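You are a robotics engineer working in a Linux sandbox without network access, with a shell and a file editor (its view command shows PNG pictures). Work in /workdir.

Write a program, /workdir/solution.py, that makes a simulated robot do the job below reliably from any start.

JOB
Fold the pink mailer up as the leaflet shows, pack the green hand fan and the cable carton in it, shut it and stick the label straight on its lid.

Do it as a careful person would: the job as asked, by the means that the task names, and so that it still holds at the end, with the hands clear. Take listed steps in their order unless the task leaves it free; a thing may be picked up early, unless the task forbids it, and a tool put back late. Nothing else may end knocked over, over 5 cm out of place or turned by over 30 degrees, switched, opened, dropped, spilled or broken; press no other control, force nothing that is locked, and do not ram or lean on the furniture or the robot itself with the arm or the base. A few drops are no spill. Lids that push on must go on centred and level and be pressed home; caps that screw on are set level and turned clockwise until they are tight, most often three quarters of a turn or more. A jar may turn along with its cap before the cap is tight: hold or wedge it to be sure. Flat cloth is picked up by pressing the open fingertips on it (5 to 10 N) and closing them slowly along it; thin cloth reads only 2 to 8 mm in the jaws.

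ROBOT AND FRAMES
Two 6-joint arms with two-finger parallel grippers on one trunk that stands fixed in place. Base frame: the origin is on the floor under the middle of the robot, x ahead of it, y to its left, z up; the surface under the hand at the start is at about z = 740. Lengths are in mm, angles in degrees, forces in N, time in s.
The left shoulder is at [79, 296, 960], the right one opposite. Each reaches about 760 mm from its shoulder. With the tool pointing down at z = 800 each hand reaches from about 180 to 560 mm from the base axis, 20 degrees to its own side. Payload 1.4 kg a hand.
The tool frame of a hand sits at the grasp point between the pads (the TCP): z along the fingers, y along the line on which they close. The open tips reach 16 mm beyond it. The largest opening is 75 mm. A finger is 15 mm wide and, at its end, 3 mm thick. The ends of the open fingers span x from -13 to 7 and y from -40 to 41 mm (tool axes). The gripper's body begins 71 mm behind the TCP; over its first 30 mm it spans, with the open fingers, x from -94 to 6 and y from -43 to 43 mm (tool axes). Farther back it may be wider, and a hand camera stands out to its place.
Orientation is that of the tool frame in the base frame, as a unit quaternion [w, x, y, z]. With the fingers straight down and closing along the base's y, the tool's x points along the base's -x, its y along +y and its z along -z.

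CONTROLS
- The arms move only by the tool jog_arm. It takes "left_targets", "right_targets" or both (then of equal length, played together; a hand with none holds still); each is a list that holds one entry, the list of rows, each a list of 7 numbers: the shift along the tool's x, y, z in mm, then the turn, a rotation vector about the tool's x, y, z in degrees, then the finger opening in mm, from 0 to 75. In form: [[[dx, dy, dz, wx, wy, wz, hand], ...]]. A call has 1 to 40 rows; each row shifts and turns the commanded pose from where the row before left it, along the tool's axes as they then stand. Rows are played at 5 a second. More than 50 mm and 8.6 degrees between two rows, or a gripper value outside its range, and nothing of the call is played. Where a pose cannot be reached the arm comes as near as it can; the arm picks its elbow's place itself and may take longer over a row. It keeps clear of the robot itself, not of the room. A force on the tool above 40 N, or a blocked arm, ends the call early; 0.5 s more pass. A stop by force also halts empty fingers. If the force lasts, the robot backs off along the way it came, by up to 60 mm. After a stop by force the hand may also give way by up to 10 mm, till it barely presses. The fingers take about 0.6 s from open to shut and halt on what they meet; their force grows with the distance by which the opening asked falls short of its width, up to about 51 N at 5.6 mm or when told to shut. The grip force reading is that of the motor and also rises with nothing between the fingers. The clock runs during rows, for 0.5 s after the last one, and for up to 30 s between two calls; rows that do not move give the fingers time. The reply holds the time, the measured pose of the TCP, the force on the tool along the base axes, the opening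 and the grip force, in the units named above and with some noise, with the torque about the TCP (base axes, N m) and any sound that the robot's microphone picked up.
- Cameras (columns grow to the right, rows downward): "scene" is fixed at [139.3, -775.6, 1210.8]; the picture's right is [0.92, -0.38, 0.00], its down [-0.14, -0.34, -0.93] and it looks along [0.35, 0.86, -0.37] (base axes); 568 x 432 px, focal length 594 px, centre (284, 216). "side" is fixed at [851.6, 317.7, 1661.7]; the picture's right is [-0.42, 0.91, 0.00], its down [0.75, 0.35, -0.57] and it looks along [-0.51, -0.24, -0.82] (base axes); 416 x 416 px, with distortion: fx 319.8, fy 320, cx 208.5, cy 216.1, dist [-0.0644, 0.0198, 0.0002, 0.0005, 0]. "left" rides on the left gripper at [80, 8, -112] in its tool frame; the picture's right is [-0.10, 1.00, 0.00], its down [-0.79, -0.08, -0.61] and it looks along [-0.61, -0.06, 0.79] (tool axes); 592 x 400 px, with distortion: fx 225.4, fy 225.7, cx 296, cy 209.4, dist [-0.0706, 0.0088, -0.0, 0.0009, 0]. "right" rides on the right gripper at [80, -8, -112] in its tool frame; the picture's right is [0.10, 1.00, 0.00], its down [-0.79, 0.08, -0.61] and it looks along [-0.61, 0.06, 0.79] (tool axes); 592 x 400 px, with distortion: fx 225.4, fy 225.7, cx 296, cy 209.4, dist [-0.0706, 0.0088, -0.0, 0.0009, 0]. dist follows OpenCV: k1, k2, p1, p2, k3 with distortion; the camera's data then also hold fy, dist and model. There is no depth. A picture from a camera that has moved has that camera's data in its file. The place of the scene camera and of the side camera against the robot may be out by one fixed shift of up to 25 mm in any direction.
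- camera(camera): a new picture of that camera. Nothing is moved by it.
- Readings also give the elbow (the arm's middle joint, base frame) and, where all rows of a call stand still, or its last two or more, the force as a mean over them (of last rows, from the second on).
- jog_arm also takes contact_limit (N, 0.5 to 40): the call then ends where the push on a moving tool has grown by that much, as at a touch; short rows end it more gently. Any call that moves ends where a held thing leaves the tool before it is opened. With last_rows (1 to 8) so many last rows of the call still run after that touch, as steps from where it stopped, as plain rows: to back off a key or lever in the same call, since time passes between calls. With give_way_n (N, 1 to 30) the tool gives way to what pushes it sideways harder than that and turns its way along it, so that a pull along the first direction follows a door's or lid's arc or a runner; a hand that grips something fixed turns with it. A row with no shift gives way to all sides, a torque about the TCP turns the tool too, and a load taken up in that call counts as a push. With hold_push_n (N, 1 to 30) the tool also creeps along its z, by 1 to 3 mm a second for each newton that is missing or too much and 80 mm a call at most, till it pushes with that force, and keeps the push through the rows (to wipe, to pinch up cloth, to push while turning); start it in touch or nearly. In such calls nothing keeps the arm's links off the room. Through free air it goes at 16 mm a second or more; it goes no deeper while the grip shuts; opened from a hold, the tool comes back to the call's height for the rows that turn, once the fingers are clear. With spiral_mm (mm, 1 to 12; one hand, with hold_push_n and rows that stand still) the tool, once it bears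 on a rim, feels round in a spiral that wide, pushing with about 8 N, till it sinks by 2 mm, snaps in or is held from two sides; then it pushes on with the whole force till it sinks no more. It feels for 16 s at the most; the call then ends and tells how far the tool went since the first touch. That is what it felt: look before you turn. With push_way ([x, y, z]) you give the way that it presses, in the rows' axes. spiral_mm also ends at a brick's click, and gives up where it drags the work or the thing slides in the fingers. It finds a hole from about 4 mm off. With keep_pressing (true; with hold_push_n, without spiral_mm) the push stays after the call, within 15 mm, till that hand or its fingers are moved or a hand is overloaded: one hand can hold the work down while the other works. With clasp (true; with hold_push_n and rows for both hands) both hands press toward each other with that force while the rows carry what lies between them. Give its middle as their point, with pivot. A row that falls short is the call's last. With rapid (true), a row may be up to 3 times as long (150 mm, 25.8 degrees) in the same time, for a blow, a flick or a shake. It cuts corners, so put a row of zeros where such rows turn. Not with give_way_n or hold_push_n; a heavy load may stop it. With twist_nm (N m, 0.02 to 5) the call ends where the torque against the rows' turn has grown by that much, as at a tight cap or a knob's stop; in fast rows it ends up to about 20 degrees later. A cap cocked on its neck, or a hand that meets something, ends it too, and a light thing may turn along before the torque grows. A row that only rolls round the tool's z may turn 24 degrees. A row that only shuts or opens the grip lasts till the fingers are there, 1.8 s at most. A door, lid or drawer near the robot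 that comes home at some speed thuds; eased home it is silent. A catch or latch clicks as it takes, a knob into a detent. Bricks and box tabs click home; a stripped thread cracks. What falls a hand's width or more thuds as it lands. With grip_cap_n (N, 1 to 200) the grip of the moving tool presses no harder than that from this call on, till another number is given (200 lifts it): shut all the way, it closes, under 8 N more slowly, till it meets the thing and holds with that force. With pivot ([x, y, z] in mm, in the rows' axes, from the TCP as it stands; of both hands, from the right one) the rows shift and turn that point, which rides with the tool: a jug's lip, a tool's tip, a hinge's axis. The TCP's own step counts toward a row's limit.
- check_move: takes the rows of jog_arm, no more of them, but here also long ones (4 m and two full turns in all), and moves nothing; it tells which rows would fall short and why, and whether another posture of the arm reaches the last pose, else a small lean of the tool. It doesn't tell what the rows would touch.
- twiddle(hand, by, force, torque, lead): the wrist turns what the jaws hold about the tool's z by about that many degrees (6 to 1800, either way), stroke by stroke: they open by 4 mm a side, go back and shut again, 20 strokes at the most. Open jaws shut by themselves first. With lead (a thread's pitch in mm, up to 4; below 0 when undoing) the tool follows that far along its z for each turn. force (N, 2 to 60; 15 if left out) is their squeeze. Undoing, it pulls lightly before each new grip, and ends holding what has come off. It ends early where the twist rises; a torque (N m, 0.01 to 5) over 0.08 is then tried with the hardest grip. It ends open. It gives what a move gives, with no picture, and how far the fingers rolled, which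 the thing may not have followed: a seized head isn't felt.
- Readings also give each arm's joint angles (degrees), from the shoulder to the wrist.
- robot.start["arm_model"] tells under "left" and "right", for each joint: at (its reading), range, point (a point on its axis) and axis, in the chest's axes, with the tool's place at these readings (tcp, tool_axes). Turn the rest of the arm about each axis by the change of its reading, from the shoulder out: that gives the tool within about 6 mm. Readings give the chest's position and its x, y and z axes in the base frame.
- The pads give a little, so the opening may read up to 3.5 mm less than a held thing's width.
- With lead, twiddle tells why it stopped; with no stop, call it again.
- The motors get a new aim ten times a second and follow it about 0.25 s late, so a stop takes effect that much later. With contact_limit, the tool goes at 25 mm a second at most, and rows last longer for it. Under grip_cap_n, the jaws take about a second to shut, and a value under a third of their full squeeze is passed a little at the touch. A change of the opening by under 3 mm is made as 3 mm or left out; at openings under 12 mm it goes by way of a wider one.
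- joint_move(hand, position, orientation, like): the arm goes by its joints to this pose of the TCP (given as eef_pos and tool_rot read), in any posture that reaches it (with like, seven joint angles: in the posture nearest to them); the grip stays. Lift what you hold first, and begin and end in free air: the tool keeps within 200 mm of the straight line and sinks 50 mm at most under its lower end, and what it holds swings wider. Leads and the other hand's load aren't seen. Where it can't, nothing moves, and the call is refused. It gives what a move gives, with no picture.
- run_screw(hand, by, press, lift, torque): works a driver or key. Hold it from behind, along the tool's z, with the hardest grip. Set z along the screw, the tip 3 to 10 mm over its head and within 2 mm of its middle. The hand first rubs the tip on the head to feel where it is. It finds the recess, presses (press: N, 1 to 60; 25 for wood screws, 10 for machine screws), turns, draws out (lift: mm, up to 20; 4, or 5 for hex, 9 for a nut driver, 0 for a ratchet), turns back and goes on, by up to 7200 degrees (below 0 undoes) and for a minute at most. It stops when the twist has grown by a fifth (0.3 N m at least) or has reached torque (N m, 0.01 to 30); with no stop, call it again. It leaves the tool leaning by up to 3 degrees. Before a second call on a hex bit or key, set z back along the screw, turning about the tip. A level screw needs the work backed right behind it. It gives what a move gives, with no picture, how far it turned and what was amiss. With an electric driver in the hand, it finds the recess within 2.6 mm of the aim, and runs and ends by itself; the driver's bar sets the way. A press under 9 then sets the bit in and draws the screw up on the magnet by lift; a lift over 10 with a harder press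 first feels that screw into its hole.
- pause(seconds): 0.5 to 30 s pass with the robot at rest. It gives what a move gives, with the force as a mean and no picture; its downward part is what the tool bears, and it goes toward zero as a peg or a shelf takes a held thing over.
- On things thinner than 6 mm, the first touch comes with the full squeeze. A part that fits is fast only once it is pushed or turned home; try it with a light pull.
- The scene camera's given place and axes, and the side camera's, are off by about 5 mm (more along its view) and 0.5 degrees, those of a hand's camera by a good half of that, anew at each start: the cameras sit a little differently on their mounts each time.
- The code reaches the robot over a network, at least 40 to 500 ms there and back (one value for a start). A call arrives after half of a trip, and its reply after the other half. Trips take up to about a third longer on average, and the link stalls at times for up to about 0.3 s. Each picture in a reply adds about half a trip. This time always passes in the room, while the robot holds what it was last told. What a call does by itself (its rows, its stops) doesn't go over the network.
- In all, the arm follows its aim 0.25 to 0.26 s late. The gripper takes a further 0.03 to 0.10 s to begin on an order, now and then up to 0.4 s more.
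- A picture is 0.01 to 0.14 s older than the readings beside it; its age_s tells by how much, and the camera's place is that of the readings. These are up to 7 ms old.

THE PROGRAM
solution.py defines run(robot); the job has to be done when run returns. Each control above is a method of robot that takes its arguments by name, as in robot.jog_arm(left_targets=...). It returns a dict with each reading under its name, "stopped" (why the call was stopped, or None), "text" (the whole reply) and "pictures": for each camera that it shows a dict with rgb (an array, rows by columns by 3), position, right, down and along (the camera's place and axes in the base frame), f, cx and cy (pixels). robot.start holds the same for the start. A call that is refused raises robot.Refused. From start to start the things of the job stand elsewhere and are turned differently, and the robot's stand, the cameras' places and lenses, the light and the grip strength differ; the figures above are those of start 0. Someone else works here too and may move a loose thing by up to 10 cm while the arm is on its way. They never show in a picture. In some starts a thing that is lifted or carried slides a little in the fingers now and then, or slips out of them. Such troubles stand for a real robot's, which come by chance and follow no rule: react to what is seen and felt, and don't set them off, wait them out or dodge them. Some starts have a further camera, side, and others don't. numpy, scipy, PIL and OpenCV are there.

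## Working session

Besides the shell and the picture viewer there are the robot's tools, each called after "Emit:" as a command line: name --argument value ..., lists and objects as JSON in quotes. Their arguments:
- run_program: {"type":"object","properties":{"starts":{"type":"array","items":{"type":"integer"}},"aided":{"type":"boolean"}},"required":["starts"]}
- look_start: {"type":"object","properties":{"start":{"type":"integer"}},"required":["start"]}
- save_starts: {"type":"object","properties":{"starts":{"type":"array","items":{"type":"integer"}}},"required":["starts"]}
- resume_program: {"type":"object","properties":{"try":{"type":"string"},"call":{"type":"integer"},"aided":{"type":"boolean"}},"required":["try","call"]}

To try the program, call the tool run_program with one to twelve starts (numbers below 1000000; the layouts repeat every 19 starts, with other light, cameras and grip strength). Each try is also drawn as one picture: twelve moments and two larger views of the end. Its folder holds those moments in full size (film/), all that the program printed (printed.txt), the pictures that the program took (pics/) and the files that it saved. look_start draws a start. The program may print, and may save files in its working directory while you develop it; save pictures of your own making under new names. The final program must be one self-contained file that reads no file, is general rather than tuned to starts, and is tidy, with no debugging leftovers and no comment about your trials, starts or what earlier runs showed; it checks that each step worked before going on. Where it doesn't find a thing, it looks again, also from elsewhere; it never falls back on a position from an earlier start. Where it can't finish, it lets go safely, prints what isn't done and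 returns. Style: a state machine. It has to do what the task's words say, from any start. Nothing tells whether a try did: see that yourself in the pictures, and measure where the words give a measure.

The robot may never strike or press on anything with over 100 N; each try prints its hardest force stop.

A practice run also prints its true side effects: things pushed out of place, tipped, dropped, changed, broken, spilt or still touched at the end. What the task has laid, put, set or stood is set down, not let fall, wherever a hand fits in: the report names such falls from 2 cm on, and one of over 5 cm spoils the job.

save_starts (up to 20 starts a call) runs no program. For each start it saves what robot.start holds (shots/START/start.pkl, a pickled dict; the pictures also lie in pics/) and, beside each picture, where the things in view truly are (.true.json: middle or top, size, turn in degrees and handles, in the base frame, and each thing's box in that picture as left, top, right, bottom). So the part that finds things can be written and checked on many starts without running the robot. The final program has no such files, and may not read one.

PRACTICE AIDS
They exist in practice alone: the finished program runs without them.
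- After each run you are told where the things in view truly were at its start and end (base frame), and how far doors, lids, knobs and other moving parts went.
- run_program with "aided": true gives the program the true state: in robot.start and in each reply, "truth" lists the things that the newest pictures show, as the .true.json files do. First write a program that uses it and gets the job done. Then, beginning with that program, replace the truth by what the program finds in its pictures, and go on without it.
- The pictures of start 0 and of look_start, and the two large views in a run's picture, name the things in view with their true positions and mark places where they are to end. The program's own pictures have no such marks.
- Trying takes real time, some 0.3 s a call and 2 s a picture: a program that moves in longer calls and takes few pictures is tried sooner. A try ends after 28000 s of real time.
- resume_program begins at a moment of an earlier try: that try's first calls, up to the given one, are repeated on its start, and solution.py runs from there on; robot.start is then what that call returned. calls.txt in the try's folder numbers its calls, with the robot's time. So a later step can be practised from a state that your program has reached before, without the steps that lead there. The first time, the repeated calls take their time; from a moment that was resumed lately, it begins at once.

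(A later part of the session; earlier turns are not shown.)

```bash
cd /workdir; sed -n 278,320p p/j_job.py; cat p/i_bench.py p/k_run.py
```

```text
        self.do('left', [on_back_wall(148, 16)])
        self.robot.pause(seconds=6)
        self.do('left', [on_back_wall(135, 3), *map(under_lid, np.linspace(135, 68, 7)), under_lid(68, 105)], 15)
        self.check('left')
        self.require('back', 77)
        return 'crease_front_wall'

    def crease_front_wall(self):
        self.bring(self.stations['far'])
        self.hold('right', HOLD_FLAP)
        rest = self.angle('front')
        start = on_front_wall(rest).moved(shift(x=-10))
        self.approach('left', start.moved(shift(z=20)))
        self.expected = {'front': 86, 'left front ear': -7, 'right front ear': -7}
        self.do('left', [start] + [on_front_wall(a, np.interp(a, [30, 60], [4.5, 3])) for a in np.linspace(rest, 135, 14)])
        self.do('left', [on_front_wall(150, 15)])
        self.robot.pause(seconds=6)
        self.do('left', [*map(on_front_wall, (140, 120, 100, 80, 66)), on_front_wall(66).moved(shift(z=35))])
        self.check('left')
        self.require('front', 77)
        return 'fold_right_ears'

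    # ------------------------------------------------------------ ears and side walls

    def fold_ears(self, hand):
        for wall in ('back', 'front'):
            ear, upright = f'{hand} {wall} ear', self.angle(wall)
            if self.angle(ear) < 68:
                start = self.angle(ear) - 12
                self.approach(hand, on_ear(wall, upright, start).moved(shift(0, 25, 15)))
                self.expected = {ear: 80} if wall in self.tracker.locked else {ear: 80, wall: upright - 6}
                self.do(hand, [on_ear(wall, upright, a) for a in np.linspace(start, 165, 15)])
                back = [on_ear(wall, upright, a) for a in (145, 125, 105, 85, 62)]
                self.do(hand, back + [back[-1].backed(50)])
                self.check(hand)
                self.require(ear, 68)

    def ears_open(self, hand):
        """An ear that stands too far out jams the side wall as it rises."""
        return self.angle(f'{hand} outer') < 25 and min(self.angle(f'{hand} {wall} ear') for wall in EAR_LEANS) < 66

    def fold_right_ears(self):
        self.bring(self.stations['far'], 20)

# ---------------------------------------------------------------- what all the steps share

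def sided(hand, w):
    return w if hand == 'left' else w.mirrored()


class Bench:
    """The robot at its table: what it knows of the things there, and its common moves."""

    def __init__(self, robot):
        self.robot = robot
        self.tracker = Tracker(robot.start)
        self.arms = Arms(robot, self.tracker)
        self.fixed = [name for name in robot.start['pictures'] if name not in HANDS]
        self.holding = dict.fromkeys(HANDS)
        self.things = {}
        self.feeder = None
        self.expected, self.otherwise = {}, []

    @property
    def box(self):
        return self.tracker.box()

    def angle(self, hinge):
        return self.tracker.angles()[hinge]

    def surroundings(self, but=None):
        feeder = [block(EYE, (150, -700, TABLE), (1000, 700, TABLE + 80)) if self.feeder is None else block(self.feeder, *FEEDER)]
        return FURNITURE + feeder + [b for name, T in self.things.items() if name != but for b in GOODS[name].blocks(T)]

    def obstacles(self):
        return self.surroundings() + mailer_blocks(self.box, self.tracker.angles())

    def ease(self, hand, ways, blocks):
        """The least room, in degrees to a joint's end or in mm to the blocks, along ways in the room."""
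        Q = np.array([ik(hand, w.pose) for w in ways])
        room = joint_margin(Q).min()
        if room < 0:
            return room - 100
        gaps = clearances(*arm_balls(hand, Q, max(w.grip for w in ways)), blocks)
        gaps[:, 0] += 20
        gaps[:, 1:len(FURNITURE)] -= 12
        return min(room, gaps.min())

    # ------------------------------------------------------------ looking

    def view(self, name):
        return View(name, self.robot.camera(camera=name)['pictures'][name], self.arms.reply)

    def views(self, hand):
        """Pictures of the fixed cameras, of the other hand if it is free, and last of this one."""
        return [self.view(name) for name in self.fixed + [OTHER[hand]] * (self.holding[OTHER[hand]] is None) + [hand]]

    def agrees(self, views):
        agreeing, due = sum(self.tracker.update(view) for view in views)
        return agreeing > max(.6 * due, 20)

    def look(self, hand, views=None):
        """Measure the mailer against a hand; raises Trouble if it is no longer where it was."""
        before = self.box
        self.tracker.drift()
        if not self.agrees(views or [self.view(hand)]):
            self.find_mailer(views or self.views(hand), 120)
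        if distance(before, self.box) > 16 or abs(yaw_of(inv(before) @ self.box)) > 8:
            raise Trouble('the mailer has moved')

    def find_mailer(self, views, reach):
        """Fit the mailer where it was, or where it covers the most pink if its edges agree better there."""
        tracker, moved = self.tracker, copy.deepcopy(self.tracker)
        moved.place(moved.search(views, reach), 8)
        here, there = (sum(t.update(view) for view in views)[0] for t in (tracker, moved))
        print('  find', here, there, moved.x[Tracker.BOX] - tracker.x[Tracker.BOX])  # dev
        if there > 1.1 * here:
            tracker.x, tracker.P = moved.x, moved.P

    def check(self, hand):
        """Measure the folds that have been worked on: they may be anywhere up to their expected angles, or stand otherwise."""
        views, before = self.views(hand), self.tracker.angles()
        if self.otherwise:
            self.expected = self.tracker.choose(views, [self.expected, *self.otherwise, {h: before[h] for h in self.expected}])
            before = {**before, **self.expected}
        for hinge, angle in self.expected.items():
            self.tracker.expect(hinge, angle)
        trial = copy.deepcopy(self.tracker)
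        trial.drift()
        for view in views:
            trial.update(view)
        for hinge, angle in self.expected.items():
            self.tracker.expect(hinge, trial.scan(views, hinge, min(before[hinge], angle) - 9, max(before[hinge], angle) + 16))
        self.look(hand, views)
        self.expected, self.otherwise = {}, []

    def require(self, hinge, least):
        if self.angle(hinge) < least:
            self.expected = {hinge: self.angle(hinge)}
            raise Trouble(f'the {hinge} fold stands at {self.angle(hinge):.0f} degrees')

    def locate(self, name, views=()):
        """Find the label or one of the goods, from more and more places."""
        hand = 'right' if name == 'label' else 'left'
        views = list(views) or self.views(hand)
        for w in [None] + LOOKOUTS:
            if w:
                self.arms.travel(hand, sided(hand, w), self.obstacles())
                views = views[-3:] + [self.view(hand)]
            found = find_label(self.tracker, views) if name == 'label' else find_goods(self.tracker, views, name)
            if found is not None:
                return found
        raise Trouble(f'the {name} is not to be seen')

    # ------------------------------------------------------------ moving about the mailer

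    def placed(self, hand, w):
        """A way of the left hand in the mailer's frame, as it is for this hand in the room."""
        return sided(hand, w).moved(self.box)

    def goto(self, hand, w):
        self.arms.travel(hand, self.placed(hand, w), self.obstacles())

    def approach(self, hand, w):
        self.goto(hand, w)
        self.look(hand)

    def do(self, hand, ways, step=12., **options):
        self.arms.follow({hand: [self.placed(hand, w) for w in ways]}, step, **options)

    def steer(self, hand, ways):
        """Go through ways one by one, each led by as much as the loaded arm has lagged before."""
        lead = np.zeros(3)
        for w in ways:
            w = self.placed(hand, w)
            self.arms.follow({hand: [w.moved(shift(*lead))]}, 8)
            lag = apply(w.pose, TIP) - apply(self.arms.where(hand), TIP)
            lead = np.clip(lead + .7 * lag, -25, 25)
        return lead

    def lag(self, hand):
        """How far the fingertips have stayed behind their command."""
        return norm(apply(self.arms.aim[hand], TIP) - apply(self.arms.reading(hand), TIP))

    def hold(self, hand, w):
        """Press the mailer down; a way with open fingers first shuts them on a wall."""
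        if self.holding[hand] is w:
            return
        self.let_go(hand)
        self.approach(hand, Way(shift(z=62 if w.grip else 25) @ w.pose, w.grip))
        self.holding[hand] = w
        if w.grip:
            self.do(hand, [Way(shift(z=50) @ w.pose, w.grip), Way(w.pose, w.grip)] + [Way(w.pose)] * 7 + [w.gripping(0)], 10, grip_cap_n=30)
            if self.arms.width(hand) < 1:
                raise Trouble(f'the {hand} hand has missed the wall')
        else:
            self.do(hand, [Way(shift(z=-1) @ w.pose), w], 10)

    def let_go(self, hand):
        held, self.holding[hand] = self.holding[hand], None
        if held is not None:
            here = Way(self.arms.where(hand))
            wide = here.gripping(max(held.grip - 4, 0))
            ways = [here, wide, wide, wide, wide.moved(shift(z=65))] if held.grip else [here, here.moved(shift(z=30))]
            self.arms.follow({hand: ways}, grip_cap_n=200)

    def step_aside(self, *hands):
        for hand in hands:
            self.let_go(hand)
        for hand in hands:
            self.goto(hand, ASIDE)

    def bring(self, goal, slack=9.):
        """Have the mailer lie at this pose."""
        for _ in range(4):
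            off = inv(goal) @ self.box
            if max(abs(off[0, 3]), abs(off[1, 3]) / 2, 2 * abs(yaw_of(off))) < slack:
                return
            self.drag(goal)
        raise Trouble('the mailer will not slide into place')

    def edge_spots(self, hand):
        """Where a fingertip can press sideways against the mailer."""
        if f'{hand} outer' in self.tracker.locked:
            return [(0, 115), (30, 115), (-30, 115)]
        poses = panel_poses(EYE, self.tracker.angles())
        return [(X, Y) for panel, spots in EDGE_SPOTS.items() for X, Y in spots
                if apply(poses[f'{hand} {panel}'], (X, Y * SIDE[hand], 0))[2] < 7]

    def drag(self, goal):
        """Slide the mailer toward a pose, clamped between two fingertips that face each other."""
        def best(hand, spot):
            options = [sided(hand, at_edge(spot, camera, 3.5)) for camera in (180, 205, 230, 255, 155)]
            path = [blend(self.box, goal, t) for t in np.linspace(0, 1, 5)]
            return max(((min(15, self.ease(hand, [w.moved(T) for T in path], self.surroundings())), w) for w in options),
                       key=lambda option: option[0])

        pairs = [(best('left', a), best('right', b)) for a in self.edge_spots('left') for b in self.edge_spots('right') if a[0] == b[0]]
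        print('ease', [[round(e) for e, _ in p] for p in pairs])  # dev
        if not pairs:
            raise Trouble('the mailer offers no edges to slide it by')
        fingers = {h: w for h, (_, w) in zip(HANDS, max(pairs, key=lambda pair: min(pair[0][0], pair[1][0])))}

        def off(hand, out, up):
            return Way(self.box @ shift(0, out * SIDE[hand], up) @ fingers[hand].pose)

        for hand in HANDS:
            self.let_go(hand)
        for hand in HANDS:
            self.arms.travel(hand, off(hand, 10, 30), self.obstacles())
            self.look(hand)
        path = [blend(self.box, goal, t) for t in np.linspace(0, 1, 7)]
        self.arms.follow({h: [off(h, 9, 8), off(h, 8, -3), w.moved(path[0])] for h, w in fingers.items()}, 8)
        self.arms.follow({h: [w.moved(T) for T in path] for h, w in fingers.items()}, 12)
        self.tracker.place((*goal[:2, 3], yaw_of(goal)), 7)
        lead = dict.fromkeys(HANDS, np.zeros(3))
        for _ in range(4):
            lags = [(goal @ w.pose - self.arms.where(h))[:2, 3] for h, w in fingers.items()]
            lags = [np.array([lag[0], np.mean(lags, 0)[1], 0]) for lag in lags]
            if max(map(norm, lags)) < 4:
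                break
            lead = {h: lead[h] + lag for h, lag in zip(HANDS, lags)}
            self.arms.follow({h: [w.moved(shift(*lead[h]) @ goal)] for h, w in fingers.items()}, 6)
        here = {h: Way(self.arms.where(h)) for h in HANDS}
        self.arms.follow({h: [w.moved(shift(0, 8 * SIDE[h], up)) for up in (0, 35)] for h, w in here.items()})
        self.find_mailer(self.views('left'), 40)


STATES = ('survey', 'clear_table', 'lift_wing', 'raise_front_wall', 'raise_back_wall', 'crease_back_wall', 'crease_front_wall',
          'fold_right_ears', 'right_walls', 'roll_right_side', 'flatten_wing', 'fold_left_ears', 'roll_left_side', 'pack',
          'fold_wings', 'bend_tuck', 'shut_lid', 'peel_label', 'lay_label', 'free_label', 'press_label')
TRIES = 5


def work(job, state):
    """Run the states; one that meets trouble is tried again. Returns the state at which the work has ended."""
    tries = Counter()
    while state != 'done' and tries[state] < TRIES:
        tries[state] += 1
        try:
            state = getattr(job, state)()
        except (Trouble, job.robot.Refused) as trouble:
            print(f'{state}: {trouble}')
            try:
                job.recover()
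            except (Trouble, job.robot.Refused) as trouble:
                print(f'while recovering: {trouble}')
    return state


def run(robot):
    state = work(Job(robot), STATES[0])
    if state == 'done':
        print('The mailer is folded, packed, shut and labelled.')
    else:
        print('Not done:', ', '.join(name.replace('_', ' ') for name in STATES[STATES.index(state):]))
```

```bash
cd /workdir; cat p/f_ways.py p/h_label.py
```

```text
# ---------------------------------------------------------------- ways of the left hand in the mailer's frame

FINGER_CORNERS = np.array([(x, y, z) for z in np.arange(16, -20, -3.)
                           for x in (7, np.interp(z, [-20, 16], [-38, -8]))
                           for y in (0, np.interp(z, [-20, 16], [7.3, 3]))])


def along(x, table):
    """Interpolate the other columns of a table by its first."""
    table = np.array(table, float)
    return [np.interp(x, table[:, 0], column) for column in table.T[1:]]


def against(panel, angles, spot, R, grip=0., finger=-1, force=0., within=False):
    """A finger that touches the outer face of a panel, or the inner, its tip near a spot of the flat outline."""
    T = panel_poses(EYE, angles)[panel]
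    if within:
        T = T @ shift(z=CARD) @ np.diag([1., 1, -1, 1])
    point, inward = apply(T, [*spot, 0]), T[:3, 2]
    fingers = [finger] if grip else [1, -1]
    corners = np.vstack([(FINGER_CORNERS + [0, grip / 2, 0]) * [1, s, 1] for s in fingers])
    flat = apply(inv(T) @ way(point, R, grip, pad(grip, finger)).pose, corners)
    touching = inside(PANELS[panel].outline, flat[:, :2]) | (corners[:, 2] == TIP[2])
    return way(point - inward * flat[touching, 2].max(), R, grip, pad(grip, finger), inward * force)


def pinching(panel, angles, spot, tail, grip=0.):
    """Fingers about a panel, with the tool's tail toward an azimuth in the panel's plane."""
    z, y = -np.array([cosd(tail), sind(tail), 0]), np.array([0, 0, -1.])
    return Way(panel_poses(EYE, angles)[panel] @ pose(np.c_[np.cross(y, z), y, z], (*spot, CARD / 2)), grip)


class Edge(NamedTuple):
    """A panel's cut edge, by which a pad can lift it about a hinge."""
    panel: str
    hinge: str
    spot: tuple
    push: float
    top: float
    enough: float
    slant: float

    def way(self, rise, push=0., away=0., depth=0.):
        """The pad at the edge, so far along its arc, pushing toward the hinge and bearing the fold."""
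        fold = PANELS[self.hinge]
        arm = [*self.spot, -1] - fold.hinge
        R = rot('x', np.degrees(rise / arm[1]))
        lift = np.interp(rise, [0, 2.7, 14], [-3, 0, 1.6 * (push > 0)])
        return way(fold.hinge + R @ arm + [0, away, 0], rot('y', -self.slant) @ lean(90, 12, 180), 50,
                   pad(50, 1) - [0, 0, depth], R @ [0, -push, lift])


WING_EDGE = Edge('wing', 'left wing', (208, 168), 11, 63, 15, 5)
FLAP_EDGE = Edge('inner', 'left top', (0, 267), 8, 80, 12, 0)
HOLD_LID = way((195, 85, CARD), lean(165, 15, 180), force=(0, -4, -20))
HOLD_FRONT = way((-85, 40, CARD), lean(180, 4, 90), force=(.5, 0, -14))
HOLD_BASE = way((-15, 30, CARD), lean(150, 12, 110), force=(0, 0, -20))
HOLD_FLAP = way((0, 177, CARD), lean(100, 28, 175), force=(0, 0, -20))


EDGE_SPOTS = {'inner': [(0, 267), (30, 270), (-30, 270)], 'front ear': [(-92, 167)], 'back ear': [(92, 167)]}


def at_edge(spot, camera, push=0.):
    """Shut fingertips on the table that press sideways against the mailer's left edge, or the foot of its wall."""
    R = lean(90, 3 if spot[1] > 150 else 30, camera)
    corners = np.array([(x, y, TIP[2]) for x in (-8, 7) for y in (-3, 3)])
    return way((*spot, -1), R, 0, corners[(corners @ R[1]).argmin()], (0, -push, 0))


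def under_lid(angle, out=0.):
    """Shut fingers under the lid's left corner; they slide toward the back wall as it goes over."""
    R = lean(*along(angle, [(15, 102, 62, 180), (40, 104, 62, 180), (70, 92, 58, 180), (100, 88, 48, 180),
                            (135, 70, 18, 110)]))
    spot = along(angle, [(20, 247, 86), (45, 236, 86), (60, 236, 86), (115, 195, 65), (135, 150, 50)])
    return against('lid', {**FLAT, 'back': angle}, spot, R).moved(shift(y=out))


def on_back_wall(angle, force):
    w = against('back', {**FLAT, 'back': angle}, (126, 45), lean(60, 12, 105))
    return w._replace(force=rot('y', 18) @ [0, 0, -force])


def wing_pinch(front=0., back=0., grip=0., swivel=0.):
    """The wing swivels in a light grip while the lid swings up, with the front wall flat on the table."""
    tail = np.interp(.7 * front + back, [0, 40, 60, 80], [97 + swivel, 95 + swivel / 3, 85, 70])
    tipped = inv(panel_poses(EYE, {**FLAT, 'front': front})['front'])
    return pinching('left wing', {**FLAT, 'back': back, 'left wing': 45}, (205, 153), tail, grip).moved(tipped)


def under_wing(Y, z, swivel=0.):
    return way((205, Y, z), wing_pinch(swivel=swivel).pose[:3, :3], 40, pad(40, 1))


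def on_front_wall(angle, force=0., Y=-50.):
    """The outer pad reaches a little past the front wall's top edge."""
    tilt, grip = along(angle, [(30, 10, 50), (100, 18, 30)])
    slope = max(angle, 90 - tilt)
    edge = apply(panel_poses(EYE, {**FLAT, 'front': angle})['front'], (-136.5, Y, 0))
    push = np.clip(angle + 10, 55, 160)
    return way(edge + [11 * cosd(slope), 0, -11 * sind(slope)], lean(180, tilt, 90), grip, pad(grip, -1),
               (force * sind(push), 0, force * cosd(push)))


EAR_LEANS = {'back': [(0, 92, 35, 192), (30, 100, 44, 198), (60, 115, 48, 205), (90, 138, 48, 202),
                      (120, 166, 43, 194), (140, 173, 45, 195), (165, 179, 47, 204)],
             'front': [(-20, 108, 34, 226), (60, 120, 42, 230), (120, 120, 45, 231), (145, 112, 47, 225), (165, 101, 48, 218)]}


def on_ear(wall, wall_angle, angle):
    """Shut fingertips low on the ear, where they hardly bear on its wall."""
    ear = f'left {wall} ear'
    return against(ear, {**FLAT, wall: wall_angle, ear: angle}, (79 if wall == 'back' else -79, 157),
                   lean(*along(angle, EAR_LEANS[wall])))


def on_wing(angle):
    return against('left wing', {**FLAT, 'back': 89, 'left wing': angle}, (205, 156), lean(150, 40, 210), within=True)


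def astride(inner, z, outer, tilt=0, back=31, down=0.):
    """Fingers at the left side, leaning back from the lid: Y and height of the inner pad's end, Y of the outer one's."""
    grip = float(np.clip((outer - inner) / cosd(tilt), 0, 75))
    return way((-8, inner, z), rot('y', -back) @ lean(90, tilt, 180), grip, pad(grip, -1), (0, 0, -down))


HOLD_SIDE = way((-25, 158, CARD), lean(105, 30, 185), force=(0, 0, -18))
HOLD_WALL = way((-2, 110, 34), rot('y', -32) @ lean(90, 0, 180), 40, force=(0, 0, -11))
ASIDE = way((0, 200, 120), lean(90, 20, 180))
AWAY = way((40, 250, 140), lean(90, 20, 135))
OVER_BOX = way((-10, -30, 165), lean(135, 10, 90))
OVER_LID = way((30, -30, 165), lean(110, 12, 80))
AT_FOOT = astride(105, 18, 115).moved(shift(x=10))
ON_TOP = way(apply(AT_FOOT.pose, PALM) - [0, 0, 5], AT_FOOT.pose[:3, :3], 13, PALM)
OFF_WALL = [astride(95, 16, 125).moved(shift(x=8))] * 2 + [astride(95, 98, 125)]


FLAP_UP = [astride(Y, z, 0, *tilts) for Y, z, *tilts in (
    (286, 5, 45, 10), (262, 5, 45, 10), (250, 18, 46, 10), (242, 45, 48, 12), (212, 88, 48, 20), (175, 115, 42),
    (133, 127, 28), (100, 124, 18), (76, 114, 16))]
FLAP_OVER = [astride(76, 114, Y, 16) for Y in (95, 115, 135, 148)] + [
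    astride(Y, z, outer, tilt, down=2) for Y, z, outer, tilt in ((60, 104, 133, 14), (51, 90, 124, 10), (48, 77, 121, 5))]
FLAP_IN = [astride(Y, z, outer, down=down) for Y, z, outer, down in (
    (49, 62, 120, 2.5), (55, 48, 119, 2.5), (65, 36, 119, 2.5), (78, 30, 118, 2), (88, 19, 118, 1))]
FLAP_BACK = [astride(*key) for key in ((112, 104, 178, 33), (82, 101, 148, 30), (58, 92, 128, 18))] + FLAP_OVER[-1:]

HOLD_RIM = way((-10, 107.5, 79), lean(95, 38, 185), force=(0, -2.5, -19))
HOLD_CORNER = way((-60, 72, 46), lean(90, 16, 90), 34, force=(3, 0, -16))
WING_LEANS = [(-12, 85, 35, 240), (20, 90, 42, 240), (55, 100, 45, 240), (90, 115, 45, 240), (120, 130, 45, 240),
              (150, 145, 45, 240), (176, 155, 47, 235)]


def behind_wing(angle, force=0.):
    angles = {**FLAT, 'back': 88, 'lid': -4 * (angle > 100), 'left wing': angle}
    return against('left wing', angles, (205, 155), lean(*along(angle, WING_LEANS)), force=force)


def tuck_pinch(tuck, grip=0.):
    return pinching('tuck', {**FLAT, 'back': 88, 'tuck': tuck}, (308, 20), 30, grip)


def at_corner(lid, tuck, reach, back, slack=0.):
    """Jaws astride the tuck's fold: the near fingertip on the tuck, so far from the fold, the far one on the lid."""
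    poses = panel_poses(EYE, {**FLAT, 'back': 90, 'lid': lid, 'tuck': tuck})
    R = rot('y', -back) @ lean(90, 10, 90)
    near = apply(poses['tuck'], (256.5 + reach, 10, -1))
    face = (apply(poses['lid'], np.linspace((258, 10, 0), (160, 10, 0), 99)) - near) @ R
    grip = min(75, face[face[:, 2] <= 0, 1].max(initial=0) + slack) if slack < 75 else 75
    on_tuck = np.interp(tuck, [38, 78], [0, 200 if slack else 150]) / reach
    on_lid = (200 - on_tuck * (reach + 120 * cosd(tuck))) / 85 * (not slack)
    return way(near, R, grip, pad(grip, -1), on_tuck * poses['tuck'][:3, 2] + on_lid * poses['lid'][:3, 2])


def on_lid(lid, back, force):
    """The far fingertip alone."""
    return against('lid', {**FLAT, 'back': 90, 'lid': lid}, (224, 10), rot('y', -back) @ lean(90, 10, 90), 75, 1, force)


TUCK_OVER = [at_corner(*key, 99) for key in ((-2, 30, 58, 18), (0, 42, 58, 18), (5, 56, 58, 18), (7, 72, 56, 18), (7, 88, 53, 16),
                                             (6, 103, 49, 12), (6, 116, 45, 10))]
LID_DOWN = [at_corner(*key) for key in ((10, 114, 44, 10), (20, 113, 43, 12), (30, 113, 42, 15), (39, 114, 41, 19), (47, 115, 41, 23),
                                        (54, 115, 40, 26), (60, 115, 39, 27), (65, 114, 38, 28))]
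LID_HOME = [on_lid(*key) for key in ((66, 24, 3), (72, 24, 3), (82, 24, 4), (90, 24, 5), (91, 24, 10))]

OUTER_WAYS = [FLAP_EDGE.way(0, 0, 10), *FLAP_UP[:4], on_ear('back', 86, -27).moved(shift(0, 25, 15)),
              *(on_ear('back', 86, angle) for angle in (-27, 0, 30))]
RIGHT_SIDE_WAYS = [*OUTER_WAYS, under_lid(66, 105)]
LOW_WAYS = [*OUTER_WAYS, WING_EDGE.way(0, 0, 10), under_wing(186, 3), under_lid(18, 105),
            on_ear('front', 86, -19).moved(shift(0, 25, 10)), on_ear('front', 86, 30), at_edge((0, 280), 180)]

# Ways in the room from which the left hand's camera sees the table, and the mailer closely.
LOOKOUTS = [way((400, 310, 930), lean(180, 22, 180), 75), way((500, 200, 900), lean(170, 40, 170), 75),
            way((330, 400, 920), lean(200, 10, 240), 75), way((300, 200, 930), lean(90, 15, 130), 75)]
CLOSE_LOOKS = [way((340, 150, 865), lean(90, 40, 180), 75), way((370, 175, 850), lean(0, 5, 100), 75),
               way((310, 125, 850), lean(90, 10, 140), 75)]

# ---------------------------------------------------------------- the label, in a frame at its middle with x away from its free end

LABEL = 50.
LABEL_OUTLINE = oblong(-LABEL, LABEL, LABEL)
LABEL_BEND = LABEL / 3
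ON_LID = shift(3, 0, 78)
FEEDER = ((-28, -62, -75), (95, 62, 1))


def label_pinch(tilt, swivel, grip=0., corner=1):
    """The right hand's pads about a corner of the label's free end, which they bend up by tilt as they shut."""
    bent = [-LABEL_BEND - 19 * cosd(tilt), 19 * sind(tilt)]
    x, z = np.array(bent) + np.subtract([-39, -10], bent) * grip / 32
    R = rot('y', tilt) @ rot('z', swivel) @ rot('y', -90) @ lean(0, 0, 270)
    return way((x, 30 if corner > 0 else -39, z), R, grip, pad(grip, 1))


def peeled(label, roll, lift):
    """The label's frame, rolled up about the inner side of its pinched corner, and lifted."""
    return label @ shift(0, LABEL_BEND, lift) @ pose(rot('x', roll)) @ shift(y=-LABEL_BEND)


def on_label(X, Y, force=0.):
    return way((X, Y, 79), lean(65, 20, 90), force=(0, 0, -force))


def find_label(tracker, views):
    """Pose of the label on its feeder, roughly, or None."""
    votes = tracker.from_above(views, lambda v: v.evidence('label'), 75)
    place, share = match_shape(np.where(IN_REACH['right'], votes, np.minimum(votes, 0)), [LABEL_OUTLINE], np.arange(-45, 46, 5), 24)
    print('match label', place, round(share, 2))  # dev
    return on_table(*place, 75) if share > .95 else None


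def fit_label(pic, camera, guess, tilt=1.):
    """Pose of a label, level to within about tilt, from its white edges; and how many of their points agree."""
    turns = rot('z', np.repeat([0, 90, 180, 270], 16))
    points = np.einsum('nij,nj->ni', turns, np.c_[np.full(64, LABEL), np.tile(np.linspace(-44, 44, 16), 4), np.zeros(64)])
    outward = turns[:, :, 0]
    white = 2.5 * pic['rgb'].min(2) - 1.5 * pic['rgb'].max(2)
    x = np.zeros(6)

    def placed(x):
        return guess @ pose(from_rotvec(x[3:]), x[:3])

    for radius in (20, 12, 6, 3, 3):
        T = inv(camera) @ placed(x)
        pixels, normals = image_normals(pic, apply(T, points), np.cross(outward, [0, 0, 1]) @ T[:3, :3].T, outward @ T[:3, :3].T)
        found, fall = edge_search(white, pixels, normals, radius)
        before, after = (at_pixels(white, found + d * normals) for d in (-1.5, 2))
        good = (fall > 35) & (before > 80) & (after < .8 * before)

        def errors(x):
            misses = ((project(pic, apply(inv(camera) @ placed(x), points)) - found) * normals).sum(1)
            return np.r_[misses[good], x / [40, 40, 8, tilt, tilt, 20]]

        x = least_squares(errors, x, loss='cauchy').x
    return placed(x), (np.abs(errors(x)[:-6]) < 1).sum()
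```

```bash
cd /workdir; cat p/d_plan.py p/e_arms.py; cat p/x_dev.py
```

```text
# ---------------------------------------------------------------- clearance and free paths

class Block(NamedTuple):
    """A box-shaped obstacle: the pose of its middle and half its size."""
    pose: np.ndarray
    half: np.ndarray


def block(T, low, high):
    low, high = np.array(low, float), np.array(high, float)
    return Block(T @ shift(*(low + high) / 2), (high - low) / 2)


FURNITURE = [block(EYE, (-500, -1500, 0), (1500, 1500, TABLE)),
             block(EYE, (-200, -450, 790), (150, 450, 850)),
             block(EYE, (20, 260, 850), (100, 340, 990)),
             block(EYE, (20, -340, 850), (100, -260, 990)),
             block(EYE, (-100, -35, 850), (0, 35, 1800))]

# Balls (x, y, z, radius) that fill one finger, the tool, and the links by their joint's number.
FINGER_BALLS = np.array([(3, 1, 12, 4), (-5, 1, 11, 4), (2, 1, 3, 5), (-11, 1, 3, 5), (1, 1, -8, 6),
                         (-20, 1, -8, 6), (0, 3, -20, 8), (-15, 3, -20, 8), (-31, 3, -21, 8),
                         (-2, 6, -35, 10), (-25, 6, -35, 10), (-47, 6, -36, 10), (-6, 11, -52, 14),
                         (-31, 11, -52, 14), (-56, 11, -53, 14), (-81, 11, -58, 14)], float)
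TOOL_BALLS = np.array([(x, y, -70, 15) for x in (-82, -57, -31, -6) for y in (-33, -11, 11, 33)]
                      + [(-44, 0, z, 31) for z in (-105, -130, -155, -180)]
                      + [(x, 0, -121, 8) for x in (0, 15, 30, 45, 60)]
                      + [(87, y, -121, 18) for y in (-9, 9)], float)
LINK_BALLS = {2: np.array([(-60, 0, z, 38) for z in (40, 85, 130, 175, 215)], float),
              3: np.array([(-50, 0, 74, 34), (-80, 0, 74, 34), (0, -14, 0, 36), (0, 14, 0, 36),
                           (-42, 0, 42, 27)], float)}
NO_LOAD = np.zeros((0, 4))


def arm_balls(hand, Q, grip, load=NO_LOAD):
    """Centres (posture, ball, 3) and radii of the balls that fill an arm and what it holds."""
    joints = chain(hand, np.atleast_2d(Q))
    finger = FINGER_BALLS + [0, grip / 2, 0, 0]
    tool = np.vstack([finger, finger * [1, -1, 1, 1], TOOL_BALLS, load]) + [*WRIST_TO_TCP, 0]
    parts = {5: tool, **LINK_BALLS}
    centres = [joints[j][0][:, None] + balls[:, :3] @ joints[j][2].transpose(0, 2, 1)
               for j, balls in parts.items()]
    return np.concatenate(centres, 1), np.concatenate([balls[:, 3] for balls in parts.values()])


def mailer_blocks(base, angles):
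    blocks = []
    for name, T in panel_poses(base, angles).items():
        outline = PANELS[name].outline
        parts = [outline[[0, 2, -1]], outline[3:7]] if name.endswith('wing') else [outline]
        blocks += [block(T, (*part.min(0), 0), (*part.max(0), CARD)) for part in parts]
    return blocks


def clearances(centres, radii, blocks, other=None):
    """Distance (posture, obstacle) from the balls to each block and, last, to the other arm's balls."""
    gaps = []
    for b in blocks:
        d = np.abs((centres - b.pose[:3, 3]) @ b.pose[:3, :3]) - b.half
        gaps.append((norm(np.maximum(d, 0)) + np.minimum(d.max(-1), 0) - radii).min(-1))
    if other is not None:
        theirs = other[0][0]
        square = (centres ** 2).sum(-1)[..., None] + (theirs ** 2).sum(-1) - 2 * centres @ theirs.T
        gaps.append((np.sqrt(np.abs(square)) - radii[:, None] - other[1]).min((1, 2)))
    return np.stack(gaps, -1)


def find_path(hand, start, goal, gaps, margin=18.):
    """Postures that lead from start to goal; gaps(postures) gives their clearances."""
    def marks(Q):
        p, _, R = chain(hand, np.atleast_2d(Q))[-1]
        return np.hstack([p + R @ (WRIST_TO_TCP + v) for v in (TIP, (87, 0, -121), (-44, 0, -190))]) / 3 ** .5

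    ends = np.array([start, goal])
    end_marks, end_gaps = marks(ends), gaps(ends)

    def free(Q):
        away = norm(marks(Q)[:, None] - end_marks)
        needed = np.minimum(margin, (end_gaps - 2 + .2 * away[..., None]).min(1))
        return (gaps(Q) > needed).all(1)

    def passable(a, b):
        steps = int(max(norm(marks(a) - marks(b))[0] / 9, np.abs(a - b).max() / 3)) + 2
        return free(np.linspace(a, b, steps)).all()

    if passable(start, goal):
        return [start, goal]
    random = np.random.default_rng(0)
    nodes = []
    for end in ends:
        T = fk(hand, end)
        nodes += [ik(hand, shift(z=up) @ T @ shift(z=-back)) for up in (0, 40, 90, 160) for back in (0, 40, 90)][1:]
        nodes += [ik(hand, shift(-x, y * SIDE[hand], up) @ T) for x in (15, 60, 120) for y in (0, 70, 150, 240) for up in (15, 80)]
    for spread in (30, 60, 100):
        for _ in range(110):
            T = fk(hand, start + np.clip(random.uniform(-.3, 1.3), 0, 1) * (goal - start))
            step = random.normal((-.2, .4 * SIDE[hand], .8), .8) * spread
            nodes.append(ik(hand, shift(*step) @ T @ pose(from_rotvec(random.normal(0, spread / 8, 3)))))
    nodes = np.array(nodes)
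    nodes = nodes[joint_margin(nodes) > 3]
    nodes = np.vstack([ends, nodes[free(nodes)]])
    M = marks(nodes)
    cost = 30 + norm(M[:, None] - M)
    cost += cost ** 2 / 600
    known = set()
    for _ in range(1500):
        before = dijkstra(cost, indices=1, return_predecessors=True)[1]
        if before[0] < 0:
            break
        route = [0]
        while route[-1] != 1:
            route.append(before[route[-1]])
        for i, j in zip(route, route[1:]):
            if (i, j) not in known and not passable(nodes[i], nodes[j]):
                cost[i, j] = cost[j, i] = np.inf
                cost[[i, j]] += 25
                break
            known.add((i, j))
        else:
            path = [0]
            while path[-1] != 1:
                later = route[route.index(path[-1]) + 1:]
                path.append(next(j for j in later[::-1] if j == later[0] or passable(nodes[path[-1]], nodes[j])))
            return list(nodes[path])
    raise Trouble(f'no free way for the {hand} arm')


# ---------------------------------------------------------------- motion

ARM_GUARD = 25.


def within_reach(hand, T):
    """The pose, if need be leaned back toward the shoulder about the fingertips."""
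    tip = apply(T, TIP)
    axis = rot('z', azimuth_of(tip - shoulder(hand)))[:, 1]
    leaned = (shift(*tip) @ pose(from_rotvec(-deg * axis)) @ shift(*-tip) @ T for deg in range(13))
    return next((U for U in leaned if joint_margin(ik(hand, U)) > 2), T)


class Arms:
    """Moves the hands through true poses, by way of the tracker's model of the arms' errors."""

    def __init__(self, robot, tracker):
        self.robot, self.tracker = robot, tracker
        self.reply = robot.start
        self.aim = {h: read_pose(self.reply, h) for h in HANDS}
        self.grip = {h: float(np.clip(self.reply[h + '_width'], 0, 75)) for h in HANDS}
        self.load = dict.fromkeys(HANDS, NO_LOAD)
        self.clicks = 0

    def reading(self, hand):
        return read_pose(self.reply, hand)

    def where(self, hand):
        return self.tracker.true_pose(hand, self.reading(hand))

    def width(self, hand):
        return self.reply[hand + '_width']

    def balls(self, hand):
        return arm_balls(hand, ik(hand, self.where(hand)), self.grip[hand], self.load[hand])

    def aim_for(self, hand, w):
        """The command that gives the way's pose, led beyond it so that the soft joints exert its force."""
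        T = within_reach(hand, self.tracker.command(hand, w.pose))
        if not w.force.any():
            return T
        q = ik(hand, T)
        point = apply(T @ inv(w.pose), w.point)
        torque = np.array([axis @ np.cross(point - origin, w.force) for origin, axis, _ in chain(hand, q)])
        return fk(hand, np.clip(q + np.degrees(torque / 1000 / JOINT_STIFFNESS), *JOINT_RANGE.T))

    def rows(self, aims, step=15., turn=5.):
        """Rows of at most so much that lead one hand or both through lists of (aim, opening)."""
        aims = {h: [(self.aim[h], 0)] + aims[h] for h in aims}
        rows = {h: [] for h in aims}
        for legs in zip(*[zip(a, a[1:]) for a in aims.values()]):
            moves = [inv(A) @ B for (A, _), (B, _) in legs]
            n = int(max(max(norm(D[:3, 3]) / step, norm(to_rotvec(D[:3, :3])) / turn) for D in moves)) + 1
            for hand, ((A, _), (B, grip)) in zip(aims, legs):
                rows[hand] += [(blend(A, B, (i + 1) / n), grip) for i in range(n)]
        return rows

    def follow(self, ways, step=15., turn=5., **options):
        """Straight moves through the ways of one hand or both."""
        self.play(self.rows({h: [(self.aim_for(h, w), w.grip) for w in ways[h]] for h in ways}, step, turn), **options)

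    def travel(self, hand, w, blocks, step=40.):
        """Go to a way on a path that keeps clear of the blocks and of the other arm."""
        centres, radii = self.balls(OTHER[hand])

        def gaps(Q):
            return clearances(*arm_balls(hand, Q, w.grip, self.load[hand]), blocks, (centres, radii + ARM_GUARD))

        end = self.aim_for(hand, Way(w.pose))
        if joint_margin(ik(hand, end)) < 0:
            raise Trouble(f'the {hand} arm cannot reach that far')
        start, goal = (ik(hand, self.tracker.true_pose(hand, T)) for T in (self.aim[hand], end))
        if gaps(goal)[0, -1] < -ARM_GUARD:
            raise Trouble(f'the {OTHER[hand]} arm is in the way')
        path = [ik(hand, self.tracker.command(hand, fk(hand, q))) for q in find_path(hand, start, goal, gaps)]
        rows = [(self.aim[hand], w.grip)] * 2 if w.grip < self.grip[hand] - 5 else []
        for a, b in zip(path, path[1:]):
            fine = [fk(hand, q) for q in np.linspace(a, b, 11)]
            moves = [inv(A) @ B for A, B in zip(fine, fine[1:])]
            n = int(10 * max(max(norm(D[:3, 3]) / step, norm(to_rotvec(D[:3, :3])) * 5 / step) for D in moves)) + 1
            rows += [(fk(hand, q), w.grip) for q in [*np.linspace(a, b, n + 1)[1:], b]]
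        self.play({hand: rows + rows[-1:]})

    def targets(self, rows):
        """The rows as the robot takes them: each is a step from the one before."""
        def step(A, B, grip):
            D = inv(A) @ B
            return [*map(float, D[:3, 3]), *map(float, to_rotvec(D[:3, :3])), float(grip)]
        return {h + '_targets': [[step(A, B, grip) for (A, _), (B, grip) in zip([(self.aim[h], 0), *rows[h]], rows[h])]] for h in rows}

    def playable(self, rows):
        """The rows, but those that come too near the robot's body moved forward; raises Trouble if some still fall short."""
        for _ in range(5):
            text = self.robot.check_move(**self.targets(rows))['text']
            short = re.search(r'(left|right) hand would fall short: row (\d+)', text)
            if not short:
                return rows
            hand, row = short[1], int(short[2]) - 1
            if hand not in rows or "robot's body" not in text:
                break
            gaps = clearances(*arm_balls(hand, [ik(hand, T) for T, _ in rows[hand]], 40), FURNITURE[1:]).min(1)
            steps = np.clip(gaps[row] + 6 - gaps, 0, 16)
            rows = {**rows, hand: [(shift(x=step) @ T, grip) for step, (T, grip) in zip(steps, rows[hand])]}
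        raise Trouble(f'the move cannot be made: {text}')

    def play(self, rows, **options):
        """Send (aim, opening) rows; raises Trouble if the robot ends them early."""
        while all(rows.values()):
            part = self.playable({h: rows[h][:40] for h in rows})
            self.reply = self.robot.jog_arm(**self.targets(part), **options)
            self.clicks += self.reply['text'].count('click')
            stop = self.reply['stopped'] or self.reply['text'] * ('out of reach' in self.reply['text'])
            last = re.search(r'row (\d+)', stop)
            done = int(last[1]) if last else 40
            for hand in part:
                self.aim[hand], self.grip[hand] = part[hand][:done][-1]
            if self.reply['stopped']:
                meant, self.aim = self.aim, {h: self.reading(h) for h in HANDS}
                if 'held thing left' not in stop or any(len(self.load[h]) for h in rows):
                    raise Trouble(f'the move was stopped: {stop}')
                self.play(self.rows({h: [(meant[h], self.grip[h])] for h in HANDS}))
            elif stop:
                raise Trouble('the move has fallen short')
            rows = {h: rows[h][done:] for h in rows}

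# ================================================================ development only
import pickle, glob, os, traceback, builtins, sys, time
np.set_printoptions(suppress=True, precision=1, linewidth=200)
SHORT = {h: (h[0].upper() + {'front ear': 'fe', 'back ear': 'be'}.get(h.split(' ', 1)[1], h.split()[-1][:3]) if ' ' in h else h) for h in HINGES}
LONG = {v: k for k, v in SHORT.items()}
DRY = False; EXP = None; RESUME = False; STOP = None; GUARD = True; PEEK = True
OUT = []
def print(*a):
    line = ' '.join(map(str, a)); OUT.append(line)
    if DRY: builtins.print(line) if DRY > 1 or ':' in line else 0
    else: open('dev.txt', 'a').write(line + '\n')


def truth_of(reply):
    out = {}
    for t in reply.get('truth', []):
        n = t['name'].replace('pink mailer ', '')
        for a, b in ((' wall top', ' top'), (' lid wing', ' wing'), (' wall', ''), (' flap', ''), ('pink mailer', 'box'), ('green hand ', ''), ('cable ', '')):
            n = n.replace(a, b)
        out[n] = t
    return out


class Spy:
    def __init__(s, robot):
        s.robot, s.start, s.Refused, s.n, s.log, s.ang, s.seen, s.tbox, s.things, s.job, s.state = robot, robot.start, robot.Refused, 0, [], dict(FLAT), {}, None, {}, None, ''
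        s.checks = 0; s.note(robot.start)

    def note(s, r):
        tr = truth_of(r); s.things.update(tr); s.seen.update({k: s.n for k in tr})
        s.ang = {k: tr[k]['now'] if k in tr and 'now' in tr[k] else s.ang[k] for k in HINGES}
        if 'box' in tr: s.tbox = [*tr['box']['centre'], wrap(tr['box']['yaw'] + 90), tr['box']['tilt']]

    def fresh(s, k): return s.seen.get(k, -9) >= s.n - 4

    def thing(s, n):
        if n not in s.things: return ''
        t = s.things[n]; B = on_table(*np.array(s.tbox)[[0, 1, 3]]); return f"{n}{'' if s.fresh(n) else '?'}{apply(inv(B), t['centre']).round()} yaw{wrap(t['yaw'] - s.tbox[3]):.0f} tilt{t['tilt']}"

    def __getattr__(s, name):
        def call(**kw):
            j = s.job
            if s.log: s.log[-1]['aim'] = dict(j.arms.aim)
            r = getattr(s.robot, name)(**kw)
            if name == 'check_move':
                s.checks += 1
                if 'every row' not in r['text']: print('  NOTE check', s.n, r['text'][:230])
                return r
            s.n += 1; s.note(r)
            ex = [x for x in r['text'].split('\n') if x and not x.startswith(('left_', 'right_', 'time', 'chest', 'stops so', 'left joints', 'right joints'))]
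            if ex and name != 'camera': print('  NOTE', s.n, ex)
            f = sys._getframe(1); stack = []
            while f and f.f_code.co_name != 'work': stack.append(f.f_code.co_name); f = f.f_back
            if not DRY: s.log.append(dict(n=s.n, number=s.n + s.checks, call=name, kw=kw, r=r, ang=s.ang, seen={k for k in s.seen if s.seen[k] == s.n}, tbox=s.tbox, x=j.tracker.x.copy(), P=j.tracker.P.copy() if name == 'camera' else None,
                              locked=set(j.tracker.locked), aim=dict(j.arms.aim), arms={k: v for k, v in j.arms.reply.items() if k != 'pictures'}, stack=stack[::-1], things=dict(s.things),
                              job=freeze(copy.deepcopy({k: getattr(j, k) for k in ('holding', 'things', 'carried', 'expected', 'otherwise', 'feeder', 'pinch')}))))
            return r
        return call


class Dev(Job):
    def report(s, tag, names=None):
        spy, A = s.robot, s.tracker.angles(); names = names or [k for k in HINGES if k not in s.tracker.locked and max(abs(spy.ang[k]), abs(A[k])) > 3]
        if spy.tbox is None: return print(f'#{spy.n} {tag}', s.tracker.x[Tracker.BOX], *[f'{SHORT[k]}={A[k]:.0f}' for k in names])
        tb = np.array(spy.tbox)[[0, 1, 3]]
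        print(f'#{spy.n} {tag}', *[f"{SHORT[k]}={A[k]:.0f}/{spy.ang[k]:.0f}{'' if spy.fresh(k) else '?'}" for k in names], f"box{tb.round()} err{s.tracker.x[Tracker.BOX] - tb}" + (f' TILT{spy.tbox[4]}' if spy.tbox[4] > 1 else '') + '?' * (not spy.fresh('box')))

    def agrees(s, views):
        fits = [s.tracker.update(v) for v in views]; a, d = sum(fits)
        if any(x < .7 * y for x, y in fits) or a < 40: print('  weak', s.robot.n, *[f'{v.name[:2]}{x}/{y}' for v, (x, y) in zip(views, fits)])
        return a > max(.6 * d, 20)

    def check(s, hand):
        expected = s.expected
        s.robot.log and s.robot.log[-1].update(expected=expected)
        try: super().check(hand)
        finally:
            s.report('check', list(expected)); spy = s.robot
            for k in HINGES:
                if spy.tbox and spy.fresh(k) and k not in s.tracker.locked and abs(spy.ang[k] - s.angle(k)) > 8:
                    print(f'  VISION {SHORT[k]} {s.angle(k):.0f} is {spy.ang[k]:.0f}')
                    if GUARD: s.tracker.expect(k, spy.ang[k], 3)

    def put(s, T, height):
        name = s.carried[0]; super().put(T, height)
        if not DRY: print('  put', s.robot.thing(name), s.robot.things.get(name, {}).get('centre'))

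    def in_box(s, name):
        r = super().in_box(name); print('  ', s.robot.thing(name)); return r

    def recover(s):
        print('  at', s.robot.n, s.robot.log[-1]['stack'] if s.robot.log else '', 'w', s.arms.width('left'), s.arms.width('right'))
        if PEEK and not DRY: [s.view(c) for c in (*s.fixed, *HANDS)]
        s.report('trouble'); super().recover(); s.report('recovered')


def wrapped(name):
    def state(s):
        spy = s.robot; spy.state = name
        if not DRY:
            plain = lambda o: {k: ({a: b for a, b in v.items() if a != 'pictures'} if k == 'reply' else v) for k, v in o.__dict__.items() if k not in ('robot', 'tracker', 'arms')}
            d = dict(state=name, job=plain(s), tracker=plain(s.tracker), arms=plain(s.arms), spy={k: getattr(spy, k) for k in ('n', 'ang', 'tbox', 'things', 'seen')})
            SNAPS[spy.n] = freeze(copy.deepcopy(d)); SNAPS[spy.n]['key'] = key_of(s.arms.reply)
        s.report(f'== {name} t={s.arms.reply["time_s"]:.0f}')
        if name == STOP: return 'done'
        return getattr(Job, name)(s)
    return state
for _name in STATES: setattr(Dev, _name, wrapped(_name))
SNAPS = {}
def key_of(r): return [*np.round(r['left_eef_pos'], 1), *np.round(r['right_eef_pos'], 1)]


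TUPLES = {c.__name__: c for c in (Way, Block)}
def freeze(o):
    if type(o).__name__ in TUPLES: return {'__t': type(o).__name__, 'v': freeze(list(o))}
    if isinstance(o, dict): return {k: freeze(v) for k, v in o.items()}
    return type(o)(freeze(v) for v in o) if type(o) in (list, tuple) else o
def thaw(o):
    if isinstance(o, dict): return TUPLES[o['__t']](*thaw(o['v'])) if '__t' in o else {k: thaw(v) for k, v in o.items()}
    return type(o)(thaw(v) for v in o) if type(o) in (list, tuple) else o


def run(robot):
    spy = Spy(robot); state = STATES[0]
    if RESUME:
        r = robot.start; key = np.array([*r['left_eef_pos'], *r['right_eef_pos']] if 'left_eef_pos' in r else next(iter(r['pictures'].values()))['position'])
        cands = {f: pickle.load(open(f, 'rb')) for f in glob.glob('/workdir/tmp/snaps/*.pkl')}
        f = min(cands, key=lambda f: norm(cands[f]['key'] - key) if len(cands[f]['key']) == len(key) else 1e9); print('from', f, round(norm(cands[f]['key'] - key), 2))
        d = thaw(cands[f]); state = d['state']; spy.origin = f.split('/')[-1][:-4]
        j = Dev.__new__(Dev); j.robot = spy; j.tracker = Tracker.__new__(Tracker); j.arms = Arms.__new__(Arms); j.arms.robot, j.arms.tracker = spy, j.tracker
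        j.otherwise = []; j.__dict__.update(d['job']); j.tracker.__dict__.update(d['tracker']); j.arms.__dict__.update(d['arms']); spy.__dict__.update(d['spy'])
        j.holding = {h: w and next(v for k, v in globals().items() if k.startswith('HOLD_') and norm(v.point - w.point) < 12) for h, w in j.holding.items()}
    else: j = Dev(spy)
    spy.job = j
    try: state = EXP(j) if EXP else work(j, state)
    except Exception: print('CRASH:', traceback.format_exc()[-900:])
    finally:
        j.report('end'); print(*[spy.thing(n) for n in ('fan', 'carton', 'label')])
        builtins.print(state, spy.state, f't={j.arms.reply["time_s"]:.0f}', sum(':' in l and 'NOTE' not in l for l in OUT), 'troubles')
        if not DRY: pickle.dump(spy.log, open('log.pkl', 'wb')); pickle.dump(SNAPS, open('snaps.pkl', 'wb'))
    return j


def show(j, h, tag, hs=('out', 'top', 'inn', 'fe', 'be')):
    spy, r = j.robot, j.arms.reply; W = inv(j.box) @ j.arms.where(h); c = h[0].upper(); tb = spy.tbox
    print(f'{spy.n} {tag:8}', *[f"{k}={spy.ang[LONG.get(c + k) or LONG[k]]:.0f}" + '?' * (spy.seen[LONG.get(c + k) or LONG[k]] < spy.n) for k in hs], f"tip{apply(W, TIP).round().astype(int)} w{r[h + '_width']:.1f} F{np.round(r[h + '_ft_force']).astype(int)} box{tb[0]:.0f},{tb[1]:.0f},{tb[3]:.0f}", f'tilt{tb[4]}' * (tb[4] > 1), j.arms.clicks or '')
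```

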